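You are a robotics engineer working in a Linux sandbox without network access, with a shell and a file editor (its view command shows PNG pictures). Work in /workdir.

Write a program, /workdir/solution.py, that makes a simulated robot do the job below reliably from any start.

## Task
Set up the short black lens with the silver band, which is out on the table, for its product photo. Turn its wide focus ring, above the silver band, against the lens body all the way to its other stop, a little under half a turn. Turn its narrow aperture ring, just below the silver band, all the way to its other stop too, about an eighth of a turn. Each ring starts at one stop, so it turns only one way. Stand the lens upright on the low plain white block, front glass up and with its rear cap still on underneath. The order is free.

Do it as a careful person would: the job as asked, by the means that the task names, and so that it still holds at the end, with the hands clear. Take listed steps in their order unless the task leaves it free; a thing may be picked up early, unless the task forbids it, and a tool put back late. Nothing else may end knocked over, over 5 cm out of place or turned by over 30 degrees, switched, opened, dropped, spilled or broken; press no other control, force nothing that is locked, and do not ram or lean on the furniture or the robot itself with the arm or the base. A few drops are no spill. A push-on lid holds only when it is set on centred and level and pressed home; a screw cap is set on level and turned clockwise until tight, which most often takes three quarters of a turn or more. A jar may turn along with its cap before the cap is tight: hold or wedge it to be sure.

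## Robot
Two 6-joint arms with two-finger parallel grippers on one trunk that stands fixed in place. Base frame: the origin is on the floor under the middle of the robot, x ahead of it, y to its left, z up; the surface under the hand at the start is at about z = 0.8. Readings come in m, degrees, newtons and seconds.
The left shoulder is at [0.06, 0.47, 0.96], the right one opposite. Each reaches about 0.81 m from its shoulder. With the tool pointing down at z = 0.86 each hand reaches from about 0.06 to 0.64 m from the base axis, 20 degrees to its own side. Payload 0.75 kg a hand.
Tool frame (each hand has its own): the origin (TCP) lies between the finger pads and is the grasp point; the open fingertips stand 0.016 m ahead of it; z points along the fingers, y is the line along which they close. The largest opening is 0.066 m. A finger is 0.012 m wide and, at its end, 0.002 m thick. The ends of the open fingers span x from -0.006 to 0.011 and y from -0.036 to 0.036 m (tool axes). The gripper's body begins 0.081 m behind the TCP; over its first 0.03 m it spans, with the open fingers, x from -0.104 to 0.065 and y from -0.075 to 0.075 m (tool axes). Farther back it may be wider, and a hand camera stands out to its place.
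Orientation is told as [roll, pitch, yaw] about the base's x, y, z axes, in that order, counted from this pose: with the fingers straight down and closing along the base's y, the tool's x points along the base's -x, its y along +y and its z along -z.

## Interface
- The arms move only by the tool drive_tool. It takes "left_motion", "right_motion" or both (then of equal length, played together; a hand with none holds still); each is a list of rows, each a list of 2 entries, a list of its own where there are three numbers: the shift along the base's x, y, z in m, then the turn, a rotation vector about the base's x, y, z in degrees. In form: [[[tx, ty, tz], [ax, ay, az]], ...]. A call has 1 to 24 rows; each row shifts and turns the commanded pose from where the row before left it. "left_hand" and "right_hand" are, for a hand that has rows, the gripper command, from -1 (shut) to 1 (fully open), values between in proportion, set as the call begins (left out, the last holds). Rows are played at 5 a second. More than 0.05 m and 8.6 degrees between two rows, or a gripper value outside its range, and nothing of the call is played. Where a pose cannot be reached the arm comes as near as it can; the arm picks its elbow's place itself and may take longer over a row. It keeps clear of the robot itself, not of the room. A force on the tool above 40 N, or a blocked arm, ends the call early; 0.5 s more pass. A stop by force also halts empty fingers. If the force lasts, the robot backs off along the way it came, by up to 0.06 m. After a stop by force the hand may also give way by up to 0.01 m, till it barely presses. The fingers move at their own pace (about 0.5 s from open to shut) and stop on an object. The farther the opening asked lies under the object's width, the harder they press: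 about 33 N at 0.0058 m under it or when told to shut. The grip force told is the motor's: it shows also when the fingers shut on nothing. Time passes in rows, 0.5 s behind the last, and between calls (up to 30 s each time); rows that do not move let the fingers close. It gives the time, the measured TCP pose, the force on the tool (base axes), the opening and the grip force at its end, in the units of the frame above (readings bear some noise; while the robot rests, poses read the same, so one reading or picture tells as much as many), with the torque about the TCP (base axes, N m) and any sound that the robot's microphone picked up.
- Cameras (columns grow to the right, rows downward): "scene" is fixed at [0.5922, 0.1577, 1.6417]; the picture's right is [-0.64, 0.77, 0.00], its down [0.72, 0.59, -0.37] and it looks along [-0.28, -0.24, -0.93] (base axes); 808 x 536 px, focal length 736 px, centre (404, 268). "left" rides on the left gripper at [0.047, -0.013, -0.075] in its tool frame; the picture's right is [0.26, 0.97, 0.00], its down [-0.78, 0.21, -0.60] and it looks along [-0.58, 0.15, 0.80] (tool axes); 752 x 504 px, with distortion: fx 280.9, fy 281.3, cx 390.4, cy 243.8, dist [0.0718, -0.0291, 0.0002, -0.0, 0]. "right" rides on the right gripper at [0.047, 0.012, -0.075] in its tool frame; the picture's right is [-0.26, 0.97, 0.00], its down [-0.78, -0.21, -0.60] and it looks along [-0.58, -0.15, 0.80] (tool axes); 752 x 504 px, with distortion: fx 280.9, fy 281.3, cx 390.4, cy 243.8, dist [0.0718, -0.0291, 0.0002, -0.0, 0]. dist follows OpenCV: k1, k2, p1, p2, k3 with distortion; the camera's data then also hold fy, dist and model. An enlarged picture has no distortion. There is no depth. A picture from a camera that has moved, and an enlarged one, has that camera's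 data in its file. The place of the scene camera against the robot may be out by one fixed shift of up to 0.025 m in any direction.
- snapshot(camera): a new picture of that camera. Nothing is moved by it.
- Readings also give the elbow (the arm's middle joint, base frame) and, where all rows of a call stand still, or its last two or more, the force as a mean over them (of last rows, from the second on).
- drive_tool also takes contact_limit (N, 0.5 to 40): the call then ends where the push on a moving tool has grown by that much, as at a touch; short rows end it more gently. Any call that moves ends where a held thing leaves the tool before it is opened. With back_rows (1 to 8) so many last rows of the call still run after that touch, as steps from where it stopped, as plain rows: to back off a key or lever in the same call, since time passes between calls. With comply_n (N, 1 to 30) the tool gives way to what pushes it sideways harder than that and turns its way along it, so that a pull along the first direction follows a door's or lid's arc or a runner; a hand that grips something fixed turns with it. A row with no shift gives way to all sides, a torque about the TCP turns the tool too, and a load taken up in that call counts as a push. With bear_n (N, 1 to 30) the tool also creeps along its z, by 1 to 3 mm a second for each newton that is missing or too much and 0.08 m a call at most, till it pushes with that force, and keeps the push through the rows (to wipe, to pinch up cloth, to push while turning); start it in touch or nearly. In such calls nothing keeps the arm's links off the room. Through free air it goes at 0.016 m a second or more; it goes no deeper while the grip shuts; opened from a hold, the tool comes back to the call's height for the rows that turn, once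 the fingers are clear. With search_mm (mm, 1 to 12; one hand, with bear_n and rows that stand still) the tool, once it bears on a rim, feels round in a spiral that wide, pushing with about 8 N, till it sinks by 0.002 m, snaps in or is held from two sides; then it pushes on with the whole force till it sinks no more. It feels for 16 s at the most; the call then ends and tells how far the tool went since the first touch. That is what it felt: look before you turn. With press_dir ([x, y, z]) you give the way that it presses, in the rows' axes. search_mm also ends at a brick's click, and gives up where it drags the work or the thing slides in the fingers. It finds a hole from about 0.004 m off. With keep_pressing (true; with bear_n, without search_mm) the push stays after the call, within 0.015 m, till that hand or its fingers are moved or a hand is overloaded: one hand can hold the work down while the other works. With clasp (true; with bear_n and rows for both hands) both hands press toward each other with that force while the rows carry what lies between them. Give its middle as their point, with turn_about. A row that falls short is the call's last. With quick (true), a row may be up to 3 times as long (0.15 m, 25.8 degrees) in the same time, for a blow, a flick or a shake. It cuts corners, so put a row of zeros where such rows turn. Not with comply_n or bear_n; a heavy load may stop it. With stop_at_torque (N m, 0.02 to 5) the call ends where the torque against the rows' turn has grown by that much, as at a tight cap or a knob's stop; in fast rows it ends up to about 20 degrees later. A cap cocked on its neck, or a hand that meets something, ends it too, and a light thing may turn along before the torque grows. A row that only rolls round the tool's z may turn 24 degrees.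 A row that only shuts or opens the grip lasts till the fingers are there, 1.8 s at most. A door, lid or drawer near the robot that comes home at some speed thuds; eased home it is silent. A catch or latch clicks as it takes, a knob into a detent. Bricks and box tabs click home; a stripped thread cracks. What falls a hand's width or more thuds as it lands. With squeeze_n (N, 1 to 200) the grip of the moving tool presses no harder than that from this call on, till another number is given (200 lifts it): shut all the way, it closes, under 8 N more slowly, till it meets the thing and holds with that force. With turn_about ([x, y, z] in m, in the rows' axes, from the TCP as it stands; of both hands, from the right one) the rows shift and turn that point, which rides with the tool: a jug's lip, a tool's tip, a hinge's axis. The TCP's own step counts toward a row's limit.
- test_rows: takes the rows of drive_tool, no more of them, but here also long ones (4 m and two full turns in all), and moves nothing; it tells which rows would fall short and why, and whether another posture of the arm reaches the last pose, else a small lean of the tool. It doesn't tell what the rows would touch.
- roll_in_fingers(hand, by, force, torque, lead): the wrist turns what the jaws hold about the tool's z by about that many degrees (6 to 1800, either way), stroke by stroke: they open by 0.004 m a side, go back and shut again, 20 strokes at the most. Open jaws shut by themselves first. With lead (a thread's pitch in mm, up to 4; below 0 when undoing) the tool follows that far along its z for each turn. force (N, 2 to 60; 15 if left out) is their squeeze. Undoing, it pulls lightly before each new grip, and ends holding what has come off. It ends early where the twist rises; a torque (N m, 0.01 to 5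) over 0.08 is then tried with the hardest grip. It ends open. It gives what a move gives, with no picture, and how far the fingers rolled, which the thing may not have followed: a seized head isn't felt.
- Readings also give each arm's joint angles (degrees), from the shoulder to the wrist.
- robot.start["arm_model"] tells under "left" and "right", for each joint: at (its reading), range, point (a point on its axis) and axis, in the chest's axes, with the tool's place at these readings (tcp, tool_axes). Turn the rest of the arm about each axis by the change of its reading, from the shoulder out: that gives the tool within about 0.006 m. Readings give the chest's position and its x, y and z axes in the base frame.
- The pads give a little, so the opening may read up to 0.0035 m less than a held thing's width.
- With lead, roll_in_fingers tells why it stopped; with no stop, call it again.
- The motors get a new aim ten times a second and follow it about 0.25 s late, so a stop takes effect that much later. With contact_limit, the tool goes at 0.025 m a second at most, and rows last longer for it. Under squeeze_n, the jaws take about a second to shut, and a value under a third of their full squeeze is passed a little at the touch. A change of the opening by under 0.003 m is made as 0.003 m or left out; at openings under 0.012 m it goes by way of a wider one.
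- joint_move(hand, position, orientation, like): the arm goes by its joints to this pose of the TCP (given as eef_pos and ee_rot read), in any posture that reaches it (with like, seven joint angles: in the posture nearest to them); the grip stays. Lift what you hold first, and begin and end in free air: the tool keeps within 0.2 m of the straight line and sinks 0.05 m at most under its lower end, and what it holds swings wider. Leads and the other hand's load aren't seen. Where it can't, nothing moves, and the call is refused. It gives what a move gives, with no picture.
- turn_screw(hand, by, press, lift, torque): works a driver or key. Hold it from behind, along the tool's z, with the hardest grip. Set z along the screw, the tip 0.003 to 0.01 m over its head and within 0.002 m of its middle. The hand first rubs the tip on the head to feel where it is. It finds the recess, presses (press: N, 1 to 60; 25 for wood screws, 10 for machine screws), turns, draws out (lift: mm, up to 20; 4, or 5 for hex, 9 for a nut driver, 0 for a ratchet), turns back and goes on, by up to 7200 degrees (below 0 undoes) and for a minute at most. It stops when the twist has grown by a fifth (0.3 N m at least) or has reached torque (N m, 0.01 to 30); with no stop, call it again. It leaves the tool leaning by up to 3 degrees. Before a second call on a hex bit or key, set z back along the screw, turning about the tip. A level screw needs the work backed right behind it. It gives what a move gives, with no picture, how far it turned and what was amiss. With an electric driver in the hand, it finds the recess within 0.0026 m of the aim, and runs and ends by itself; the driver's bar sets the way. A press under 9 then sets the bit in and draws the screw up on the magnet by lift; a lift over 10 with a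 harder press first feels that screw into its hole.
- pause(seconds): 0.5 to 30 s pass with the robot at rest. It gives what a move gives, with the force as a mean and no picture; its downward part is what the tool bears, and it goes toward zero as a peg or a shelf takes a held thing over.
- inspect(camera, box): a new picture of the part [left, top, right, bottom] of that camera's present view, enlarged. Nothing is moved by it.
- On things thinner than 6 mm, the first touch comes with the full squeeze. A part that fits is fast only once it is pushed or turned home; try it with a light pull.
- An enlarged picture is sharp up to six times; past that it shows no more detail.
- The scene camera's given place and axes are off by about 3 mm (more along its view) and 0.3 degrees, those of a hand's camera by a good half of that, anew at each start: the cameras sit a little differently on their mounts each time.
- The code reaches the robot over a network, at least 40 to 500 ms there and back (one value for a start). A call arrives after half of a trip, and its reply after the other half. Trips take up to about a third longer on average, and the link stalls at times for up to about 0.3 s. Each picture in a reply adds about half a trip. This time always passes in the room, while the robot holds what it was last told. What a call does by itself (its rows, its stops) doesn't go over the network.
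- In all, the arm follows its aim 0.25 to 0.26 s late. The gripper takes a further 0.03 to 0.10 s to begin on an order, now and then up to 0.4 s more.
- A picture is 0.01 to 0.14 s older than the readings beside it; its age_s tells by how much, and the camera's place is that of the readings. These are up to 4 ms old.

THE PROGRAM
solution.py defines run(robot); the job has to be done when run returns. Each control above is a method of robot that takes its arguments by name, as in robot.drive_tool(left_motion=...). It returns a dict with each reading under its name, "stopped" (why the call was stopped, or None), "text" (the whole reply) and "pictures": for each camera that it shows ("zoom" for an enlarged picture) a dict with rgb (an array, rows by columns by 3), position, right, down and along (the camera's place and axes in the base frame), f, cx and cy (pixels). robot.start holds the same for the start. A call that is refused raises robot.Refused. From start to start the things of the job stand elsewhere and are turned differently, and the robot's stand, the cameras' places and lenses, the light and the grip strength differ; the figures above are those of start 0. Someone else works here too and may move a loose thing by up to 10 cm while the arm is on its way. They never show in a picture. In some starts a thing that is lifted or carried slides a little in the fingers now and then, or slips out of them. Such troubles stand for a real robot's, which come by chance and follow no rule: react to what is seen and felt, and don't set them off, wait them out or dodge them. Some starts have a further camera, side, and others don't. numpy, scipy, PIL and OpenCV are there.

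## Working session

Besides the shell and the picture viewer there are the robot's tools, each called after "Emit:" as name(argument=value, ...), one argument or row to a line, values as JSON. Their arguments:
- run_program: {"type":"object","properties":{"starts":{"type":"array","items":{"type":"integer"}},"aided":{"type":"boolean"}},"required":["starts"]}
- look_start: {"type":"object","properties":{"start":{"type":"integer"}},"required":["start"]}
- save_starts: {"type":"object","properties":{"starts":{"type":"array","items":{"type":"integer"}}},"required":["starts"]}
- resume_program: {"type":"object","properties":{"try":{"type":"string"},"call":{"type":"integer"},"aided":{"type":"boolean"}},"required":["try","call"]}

Start 0 reads:
time: 0.0
left_eef_pos: [0.3235, 0.1452, 1.0413]
left_ee_rot: [0.5, 0.4, -0.1]
left_force: [-1.0, 0.3, -0.4]
left_ft_torque: [-0.07, -0.06, 0.0]
left_width: 0.066
left_grasp_force: 0.1
left_joint angles: [51.0, 11.9, 0.0, 78.1, 0.0, 90.7, 50.9]
left_elbow: [0.136, 0.3758, 1.2408]
right_eef_pos: [0.3243, -0.1434, 1.0627]
right_ee_rot: [-0.6, 0.4, 0.1]
right_force: [0.0, -0.2, 0.5]
right_ft_torque: [0.05, -0.01, -0.01]
right_width: 0.066
right_grasp_force: 0.1
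right_joint angles: [51.1, 12.6, 0.0, 73.1, -0.1, 95.1, 50.9]
right_elbow: [0.1382, -0.3737, 1.2399]
chest position: [-0.0001, 0.0, 0.9601]
chest axes: [[1.0, -0.0002, 0.0], [0.0002, 1.0, 0.0], [0.0, 0.0, 1.0]]
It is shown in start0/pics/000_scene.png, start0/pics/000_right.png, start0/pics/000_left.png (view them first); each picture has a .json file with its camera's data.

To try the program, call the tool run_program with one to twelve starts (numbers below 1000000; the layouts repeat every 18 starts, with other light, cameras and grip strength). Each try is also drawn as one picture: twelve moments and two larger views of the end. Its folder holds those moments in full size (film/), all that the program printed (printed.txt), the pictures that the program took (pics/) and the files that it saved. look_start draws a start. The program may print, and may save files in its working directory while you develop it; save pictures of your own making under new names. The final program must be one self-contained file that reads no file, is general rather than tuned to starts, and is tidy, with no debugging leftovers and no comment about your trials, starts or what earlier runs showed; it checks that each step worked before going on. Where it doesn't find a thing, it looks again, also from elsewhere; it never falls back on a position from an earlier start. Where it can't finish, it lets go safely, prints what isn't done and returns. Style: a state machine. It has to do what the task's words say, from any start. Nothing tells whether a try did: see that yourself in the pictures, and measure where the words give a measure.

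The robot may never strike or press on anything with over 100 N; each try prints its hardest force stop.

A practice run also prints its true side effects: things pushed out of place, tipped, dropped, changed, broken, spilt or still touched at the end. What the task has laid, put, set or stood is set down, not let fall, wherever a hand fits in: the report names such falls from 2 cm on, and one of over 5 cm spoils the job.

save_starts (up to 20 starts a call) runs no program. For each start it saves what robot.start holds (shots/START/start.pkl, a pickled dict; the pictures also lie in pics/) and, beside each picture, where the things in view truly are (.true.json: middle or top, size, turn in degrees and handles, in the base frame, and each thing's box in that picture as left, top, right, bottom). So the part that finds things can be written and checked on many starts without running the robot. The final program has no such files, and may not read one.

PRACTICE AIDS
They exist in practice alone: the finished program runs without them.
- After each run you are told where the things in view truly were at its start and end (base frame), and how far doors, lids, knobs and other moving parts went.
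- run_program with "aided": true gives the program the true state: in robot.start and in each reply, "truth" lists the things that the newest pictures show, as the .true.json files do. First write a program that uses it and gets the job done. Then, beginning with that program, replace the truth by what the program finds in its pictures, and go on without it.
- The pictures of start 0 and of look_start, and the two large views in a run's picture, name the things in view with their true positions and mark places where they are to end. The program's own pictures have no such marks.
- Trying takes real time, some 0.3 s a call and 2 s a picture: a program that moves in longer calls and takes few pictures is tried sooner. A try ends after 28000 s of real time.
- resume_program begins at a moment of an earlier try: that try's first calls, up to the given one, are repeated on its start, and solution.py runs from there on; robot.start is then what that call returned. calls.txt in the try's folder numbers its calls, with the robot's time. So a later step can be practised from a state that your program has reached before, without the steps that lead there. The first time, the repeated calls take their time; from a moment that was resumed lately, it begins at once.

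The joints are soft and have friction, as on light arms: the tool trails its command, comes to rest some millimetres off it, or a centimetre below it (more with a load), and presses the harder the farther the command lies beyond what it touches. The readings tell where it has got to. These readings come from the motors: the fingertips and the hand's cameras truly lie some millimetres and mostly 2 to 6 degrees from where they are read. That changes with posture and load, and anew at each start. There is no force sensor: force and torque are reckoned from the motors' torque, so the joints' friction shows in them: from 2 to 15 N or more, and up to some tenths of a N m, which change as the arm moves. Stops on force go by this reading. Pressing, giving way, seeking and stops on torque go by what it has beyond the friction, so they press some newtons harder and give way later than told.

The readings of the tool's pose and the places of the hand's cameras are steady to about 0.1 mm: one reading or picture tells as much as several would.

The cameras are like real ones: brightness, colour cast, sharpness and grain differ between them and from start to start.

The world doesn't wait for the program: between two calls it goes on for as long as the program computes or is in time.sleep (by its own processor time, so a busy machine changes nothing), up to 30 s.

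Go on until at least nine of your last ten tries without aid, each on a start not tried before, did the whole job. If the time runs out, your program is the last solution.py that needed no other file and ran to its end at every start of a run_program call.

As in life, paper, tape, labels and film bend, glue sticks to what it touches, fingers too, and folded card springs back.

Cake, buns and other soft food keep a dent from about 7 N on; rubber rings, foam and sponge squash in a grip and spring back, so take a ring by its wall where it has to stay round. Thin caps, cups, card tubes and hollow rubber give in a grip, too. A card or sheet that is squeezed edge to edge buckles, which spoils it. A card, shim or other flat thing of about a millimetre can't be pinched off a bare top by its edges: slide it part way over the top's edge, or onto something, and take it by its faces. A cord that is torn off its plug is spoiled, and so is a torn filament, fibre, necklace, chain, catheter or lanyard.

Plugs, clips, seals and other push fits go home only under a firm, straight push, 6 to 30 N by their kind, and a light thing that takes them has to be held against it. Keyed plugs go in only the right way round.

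```bash
cd /workdir; ls -laR . | head -50; cat start0/pics/*.json; nproc; python3 -V
```

```text
.:
total 16
drwxr-xr-x  4 agent agent 4096 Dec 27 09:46 .
drwxr-xr-x 22 root  root  4096 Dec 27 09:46 ..
drwxr-xr-x  2 agent agent 4096 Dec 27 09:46 pics
drwxr-xr-x  3 agent agent 4096 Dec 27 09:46 start0

./pics:
total 8
drwxr-xr-x 2 agent agent 4096 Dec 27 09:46 .
drwxr-xr-x 4 agent agent 4096 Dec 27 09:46 ..

./start0:
total 12
drwxr-xr-x 3 agent agent 4096 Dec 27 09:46 .
drwxr-xr-x 4 agent agent 4096 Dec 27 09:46 ..
drwxr-xr-x 2 agent agent 4096 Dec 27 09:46 pics

./start0/pics:
total 1496
drwxr-xr-x 2 agent agent   4096 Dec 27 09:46 .
drwxr-xr-x 3 agent agent   4096 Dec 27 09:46 ..
-rw-r--r-- 1 agent agent    274 Jan  1  1970 000_left.json
-rw-r--r-- 1 agent agent 475828 Jan  1  1970 000_left.png
-rw-r--r-- 1 agent agent    276 Jan  1  1970 000_right.json
-rw-r--r-- 1 agent agent 519236 Jan  1  1970 000_right.png
-rw-r--r-- 1 agent agent    194 Jan  1  1970 000_scene.json
-rw-r--r-- 1 agent agent 508209 Jan  1  1970 000_scene.png
{"position": [0.2768, 0.1322, 1.1172], "right": [-0.2552, 0.9669, 0.0118], "down": [0.7791, 0.1985, 0.5947], "along": [0.5726, 0.1609, -0.8039], "f": 280.9, "cx": 390.4, "cy": 243.8, "fy": 281.3, "dist": [0.0718, -0.0291, 0.0002, -0.0, 0], "model": "radial", "age_s": 0.023}{"position": [0.2771, -0.1294, 1.1393], "right": [0.2542, 0.9671, -0.0105], "down": [0.7794, -0.1984, 0.5943], "along": [0.5726, -0.1591, -0.8042], "f": 280.9, "cx": 390.4, "cy": 243.8, "fy": 281.3, "dist": [0.0718, -0.0291, 0.0002, -0.0, 0], "model": "radial", "age_s": 0.04}{"position": [0.5922, 0.1577, 1.6417], "right": [-0.638, 0.77, 0.0], "down": [0.7156, 0.593, -0.3691], "along": [-0.2842, -0.2355, -0.9294], "f": 736.3, "cx": 404.0, "cy": 268.0, "age_s": 0.064}2
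Python 3.13.15
```

View /workdir/start0/pics/000_scene.png

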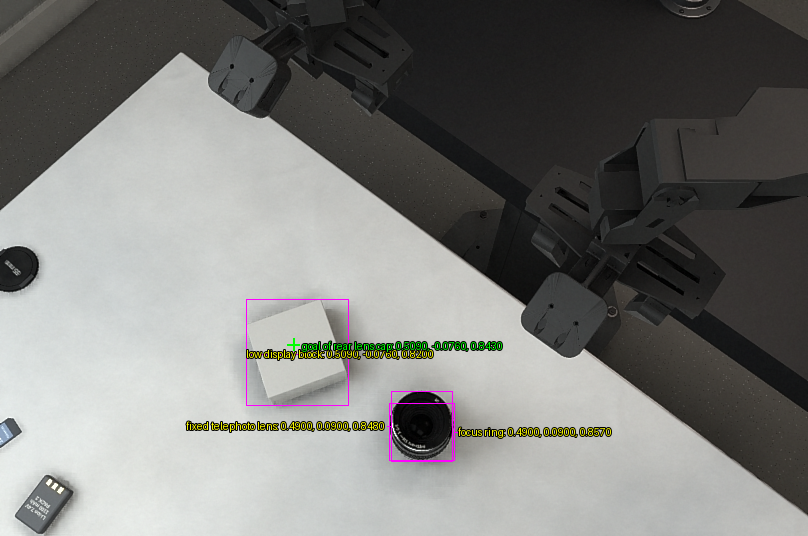

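View /workdir/start0/pics/000_right.png

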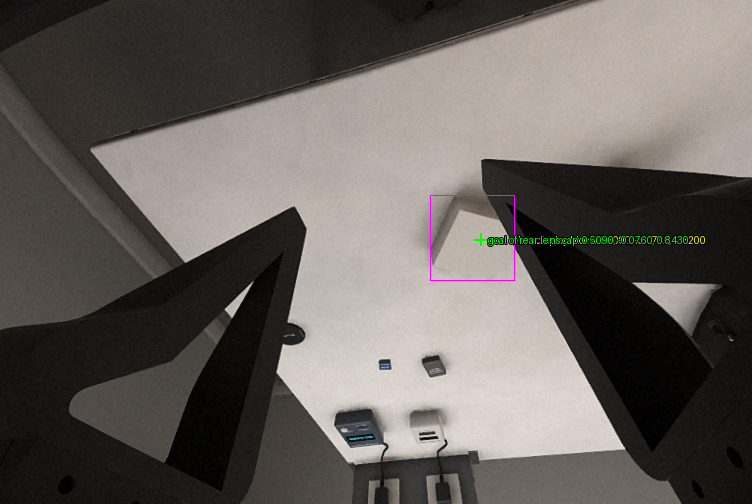

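View /workdir/start0/pics/000_left.png

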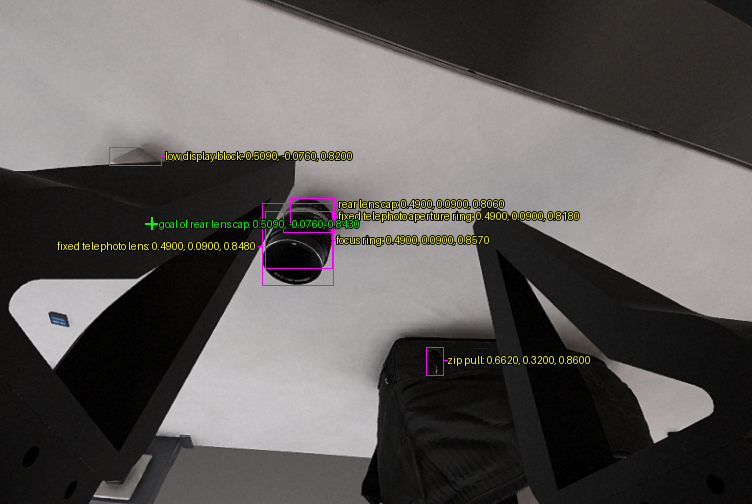

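Emit:
save_starts(
  starts=[0,1,2,3,4,5,6,7,8,9,10,11,12,13,14,15,16,17],
)

```text
shots/0: start.pkl, pics/000_scene.true.json, pics/000_right.true.json, pics/000_left.true.json
shots/1: start.pkl, pics/000_scene.true.json, pics/000_right.true.json, pics/000_left.true.json, pics/000_side.true.json
shots/2: start.pkl, pics/000_scene.true.json, pics/000_right.true.json, pics/000_left.true.json, pics/000_side.true.json
shots/3: start.pkl, pics/000_scene.true.json, pics/000_right.true.json, pics/000_left.true.json, pics/000_side.true.json
shots/4: start.pkl, pics/000_scene.true.json, pics/000_right.true.json, pics/000_left.true.json, pics/000_side.true.json
shots/5: start.pkl, pics/000_scene.true.json, pics/000_right.true.json, pics/000_left.true.json, pics/000_side.true.json
shots/6: start.pkl, pics/000_scene.true.json, pics/000_right.true.json, pics/000_left.true.json
shots/7: start.pkl, pics/000_scene.true.json, pics/000_right.true.json, pics/000_left.true.json, pics/000_side.true.json
shots/8: start.pkl, pics/000_scene.true.json, pics/000_right.true.json, pics/000_left.true.json, pics/000_side.true.json
shots/9: start.pkl, pics/000_scene.true.json, pics/000_right.true.json, pics/000_left.true.json, pics/000_side.true.json
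shots/10: start.pkl, pics/000_scene.true.json, pics/000_right.true.json, pics/000_left.true.json
shots/11: start.pkl, pics/000_scene.true.json, pics/000_right.true.json, pics/000_left.true.json
shots/12: start.pkl, pics/000_scene.true.json, pics/000_right.true.json, pics/000_left.true.json, pics/000_side.true.json
shots/13: start.pkl, pics/000_scene.true.json, pics/000_right.true.json, pics/000_left.true.json
shots/14: start.pkl, pics/000_scene.true.json, pics/000_right.true.json, pics/000_left.true.json, pics/000_side.true.json
shots/15: start.pkl, pics/000_scene.true.json, pics/000_right.true.json, pics/000_left.true.json, pics/000_side.true.json
shots/16: start.pkl, pics/000_scene.true.json, pics/000_right.true.json, pics/000_left.true.json, pics/000_side.true.json
shots/17: start.pkl, pics/000_scene.true.json, pics/000_right.true.json, pics/000_left.true.json, pics/000_side.true.json
```

```bash
cd /workdir; ls shots/1 shots/1/pics; cat shots/0/pics/*.true.json; echo; python3 -c "
import pickle,pprint,numpy as np
d=pickle.load(open('shots/1/start.pkl','rb'))
for k,v in d.items():
    if k=='pictures':
        for c,p in v.items(): print(c,{a:(b.shape if a=='rgb' else b) for a,b in p.items()})
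    else: print(k,':',v)
"
```

```text
shots/1:
pics
start.pkl

shots/1/pics:
000_left.json
000_left.png
000_left.true.json
000_right.json
000_right.png
000_right.true.json
000_scene.json
000_scene.png
000_scene.true.json
000_side.json
000_side.png
000_side.true.json
{"time_s": 0.0, "things": [{"name": "focus ring", "centre": [0.49, 0.09, 0.857], "moves": "turns", "axis": [0.0, 0.0, 1.0], "pivot": [0.49, 0.09, 0.857], "now": 0.0, "shut_open": [0.0, 150.0], "box": [265, 211, 332, 268]}, {"name": "fixed telephoto aperture ring", "centre": [0.49, 0.09, 0.818], "moves": "turns", "axis": [0.0, 0.0, 1.0], "pivot": [0.49, 0.09, 0.818], "now": 0.0, "shut_open": [0.0, 45.0], "box": [283, 203, 334, 232]}, {"name": "rear lens cap", "centre": [0.49, 0.09, 0.806], "size": [0.058, 0.058, 0.012], "yaw": -90.0, "tilt": 0, "foot_top_z": [0.8, 0.812], "box": [290, 198, 334, 225]}, {"name": "low display block", "centre": [0.509, -0.076, 0.82], "size": [0.09, 0.09, 0.04], "yaw": -120.0, "tilt": 0, "foot_top_z": [0.8, 0.84], "box": [109, 147, 161, 165]}, {"name": "fixed telephoto lens", "centre": [0.49, 0.09, 0.848], "size": [0.06, 0.06, 0.084], "yaw": -90.0, "tilt": 0, "foot_top_z": [0.806, 0.89], "box": [262, 203, 333, 285]}, {"name": "zip pull", "centre": [0.662, 0.32, 0.86], "size": [0.044, 0.028, 0.008], "yaw": -169.0, "tilt": 77, "foot_top_z": [0.838, 0.883], "box": [426, 347, 443, 375]}]}{"time_s": 0.0, "things": [{"name": "focus ring", "centre": [0.49, 0.09, 0.857], "moves": "turns", "axis": [0.0, 0.0, 1.0], "pivot": [0.49, 0.09, 0.857], "now": 0.0, "shut_open": [0.0, 150.0]}, {"name": "fixed telephoto aperture ring", "centre": [0.49, 0.09, 0.818], "moves": "turns", "axis": [0.0, 0.0, 1.0], "pivot": [0.49, 0.09, 0.818], "now": 0.0, "shut_open": [0.0, 45.0]}, {"name": "rear lens cap",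 "centre": [0.49, 0.09, 0.806], "size": [0.058, 0.058, 0.012], "yaw": -90.0, "tilt": 0, "foot_top_z": [0.8, 0.812]}, {"name": "low display block", "centre": [0.509, -0.076, 0.82], "size": [0.09, 0.09, 0.04], "yaw": -120.0, "tilt": 0, "foot_top_z": [0.8, 0.84], "box": [430, 195, 514, 280]}, {"name": "fixed telephoto lens", "centre": [0.49, 0.09, 0.848], "size": [0.06, 0.06, 0.084], "yaw": -90.0, "tilt": 0, "foot_top_z": [0.806, 0.89]}, {"name": "zip pull", "centre": [0.662, 0.32, 0.86], "size": [0.044, 0.028, 0.008], "yaw": -169.0, "tilt": 77, "foot_top_z": [0.838, 0.883]}]}{"time_s": 0.0, "things": [{"name": "focus ring", "centre": [0.49, 0.09, 0.857], "moves": "turns", "axis": [0.0, 0.0, 1.0], "pivot": [0.49, 0.09, 0.857], "now": 0.0, "shut_open": [0.0, 150.0], "box": [389, 403, 454, 460]}, {"name": "fixed telephoto aperture ring", "centre": [0.49, 0.09, 0.818], "moves": "turns", "axis": [0.0, 0.0, 1.0], "pivot": [0.49, 0.09, 0.818], "now": 0.0, "shut_open": [0.0, 45.0]}, {"name": "rear lens cap", "centre": [0.49, 0.09, 0.806], "size": [0.058, 0.058, 0.012], "yaw": -90.0, "tilt": 0, "foot_top_z": [0.8, 0.812]}, {"name": "low display block", "centre": [0.509, -0.076, 0.82], "size": [0.09, 0.09, 0.04], "yaw": -120.0, "tilt": 0, "foot_top_z": [0.8, 0.84], "box": [246, 299, 348, 405]}, {"name": "fixed telephoto lens", "centre": [0.49, 0.09, 0.848], "size": [0.06, 0.06, 0.084], "yaw": -90.0, "tilt": 0, "foot_top_z": [0.806, 0.89], "box": [391, 391, 452, 461]}, {"name": "zip pull", "centre": [0.662, 0.32, 0.86], "size": [0.044, 0.028, 0.008], "yaw": -169.0, "tilt": 77, "foot_top_z": [0.838, 0.883]}]}
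stopped : None
text : time: 0.0
left_eef_pos: [0.3381, 0.1064, 1.0402]
left_ee_rot: [0.7, 0.4, 0.0]
left_force: [0.5, -0.1, 0.0]
left_ft_torque: [0.03, 0.02, -0.01]
left_width: 0.0659
left_grasp_force: 0.0
left_joint angles: [52.6, 20.6, 0.0, 65.6, 0.0, 94.7, 52.6]
left_elbow: [0.1579, 0.3421, 1.22]
right_eef_pos: [0.3626, -0.2086, 1.0413]
right_ee_rot: [-0.5, 0.4, 0.1]
right_force: [0.5, -0.4, -0.6]
right_ft_torque: [0.0, 0.0, -0.02]
right_width: 0.0659
right_grasp_force: 0.1
right_joint angles: [40.9, 8.3, 0.0, 83.1, -0.1, 89.3, 40.7]
right_elbow: [0.1371, -0.4028, 1.2481]
chest position: [-0.0001, -0.0001, 0.9599]
chest axes: [[1.0, 0.0, 0.0], [0.0, 1.0, 0.0], [0.0, 0.0, 1.0]]
time : 0.0
left_eef_pos : [0.3381, 0.1064, 1.0402]
left_ee_rot : [0.7, 0.4, 0.0]
left_force : [0.5, -0.1, 0.0]
left_ft_torque : [0.03, 0.02, -0.01]
left_width : 0.0659
left_grasp_force : 0.0
left_joint angles : [52.6, 20.6, 0.0, 65.6, 0.0, 94.7, 52.6]
left_elbow : [0.1579, 0.3421, 1.22]
right_eef_pos : [0.3626, -0.2086, 1.0413]
right_ee_rot : [-0.5, 0.4, 0.1]
right_force : [0.5, -0.4, -0.6]
right_ft_torque : [0.0, 0.0, -0.02]
right_width : 0.0659
right_grasp_force : 0.1
right_joint angles : [40.9, 8.3, 0.0, 83.1, -0.1, 89.3, 40.7]
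right_elbow : [0.1371, -0.4028, 1.2481]
chest position : [-0.0001, -0.0001, 0.9599]
chest axes : [[1.0, 0.0, 0.0], [0.0, 1.0, 0.0], [0.0, 0.0, 1.0]]
scene {'position': array([ 0.798 , -0.0609,  1.9678]), 'right': array([0.0049, 1.    , 0.    ]), 'down': array([ 0.928 , -0.0045, -0.3725]), 'along': array([-0.3725,  0.0018, -0.928 ]), 'f': 736.3, 'cx': 404.0, 'cy': 268.0, 'age_s': 0.082, 'rgb': (536, 808, 3)}
right {'position': array([ 0.3161, -0.1969,  1.1181]), 'right': array([ 0.2549,  0.967 , -0.0097]), 'down': array([ 0.7788, -0.1993,  0.5948]), 'along': array([ 0.5732, -0.1591, -0.8039]), 'f': 280.9, 'cx': 390.4, 'cy': 243.8, 'fy': 281.3, 'dist': array([ 0.0718, -0.0291,  0.0002, -0.    ,  0.    ]), 'model': 'radial', 'age_s': 0.032, 'rgb': (504, 752, 3)}
left {'position': array([0.2914, 0.0929, 1.1158]), 'right': array([-0.2558,  0.9667,  0.0123]), 'down': array([0.7792, 0.1986, 0.5944]), 'along': array([ 0.5722,  0.1617, -0.804 ]), 'f': 280.9, 'cx': 390.4, 'cy': 243.8, 'fy': 281.3, 'dist': array([ 0.0718, -0.0291,  0.0002, -0.    ,  0.    ]), 'model': 'radial', 'age_s': 0.039, 'rgb': (504, 752, 3)}
side {'position': array([0.2519, 0.1137, 1.6456]), 'right': array([-0.7094, -0.7048,  0.    ]), 'down': array([-0.6663,  0.6706, -0.326 ]), 'along': array([ 0.2298, -0.2313, -0.9454]), 'f': 439.6, 'cx': 256.0, 'cy': 160.0, 'age_s': 0.064, 'rgb': (320, 512, 3)}
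arm_model : {'left': {'at': [52.6, 20.59, 0.0, 65.56, -0.01, 94.67, 52.58], 'range': [[-175.0, 175.0], [-104.0, 70.0], [0.0, 0.0], [2.0, 178.0], [-175.0, 175.0], [-105.0, 126.0], [-175.0, 175.0]], 'point': [[0.06, 0.47, -0.0481], [0.06, 0.47, 0.0], [0.06, 0.47, 0.0], [0.1579, 0.3419, 0.2599], [0.2791, 0.1834, 0.2733], [0.3397, 0.1041, 0.28], [0.3389, 0.1053, 0.1753]], 'axis': [[0.0, 0.0, -1.0], [0.7944, 0.6074, 0.0], [0.0, 0.0, 0.0], [0.7944, 0.6074, 0.0], [-0.606, 0.7926, -0.0671], [0.7944, 0.6074, 0.0002], [0.0085, -0.0115, 0.9999]], 'slides': [False, False, False, False, False, False, False], 'tcp': [0.3381, 0.1064, 0.0803], 'tool_axes': [[-1.0, -0.0005, 0.0077], [-0.0004, 0.9999, 0.0115], [-0.0077, 0.0115, -0.9999]]}, 'right': {'at': [40.88, 8.27, 0.0, 83.09, -0.08, 89.26, 40.73], 'range': [[-175.0, 175.0], [-104.0, 70.0], [0.0, 0.0], [2.0, 178.0], [-175.0, 175.0], [-105.0, 126.0], [-175.0, 175.0]], 'point': [[0.06, -0.47, -0.048], [0.06, -0.47, 0.0], [0.06, -0.47, 0.0], [0.1372, -0.4032, 0.2883], [0.2884, -0.2723, 0.2836], [0.364, -0.2069, 0.2812], [0.3632, -0.2078, 0.1765]], 'axis': [[0.0, 0.0, 1.0], [-0.6544, 0.7561, 0.0], [0.0, 0.0, 0.0], [-0.6544, 0.7561, 0.0], [0.7559, 0.6542, -0.0237], [-0.6545, 0.7561, -0.0014], [-0.0072, -0.0081, -0.9999]], 'slides': [False, False, False, False, False, False, False], 'tcp': [0.3626, -0.2085, 0.0815], 'tool_axes': [[-1.0, -0.0017, 0.0064], [-0.0018, 1.0, -0.0081], [-0.0064, -0.0081, -0.9999]]}}
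```

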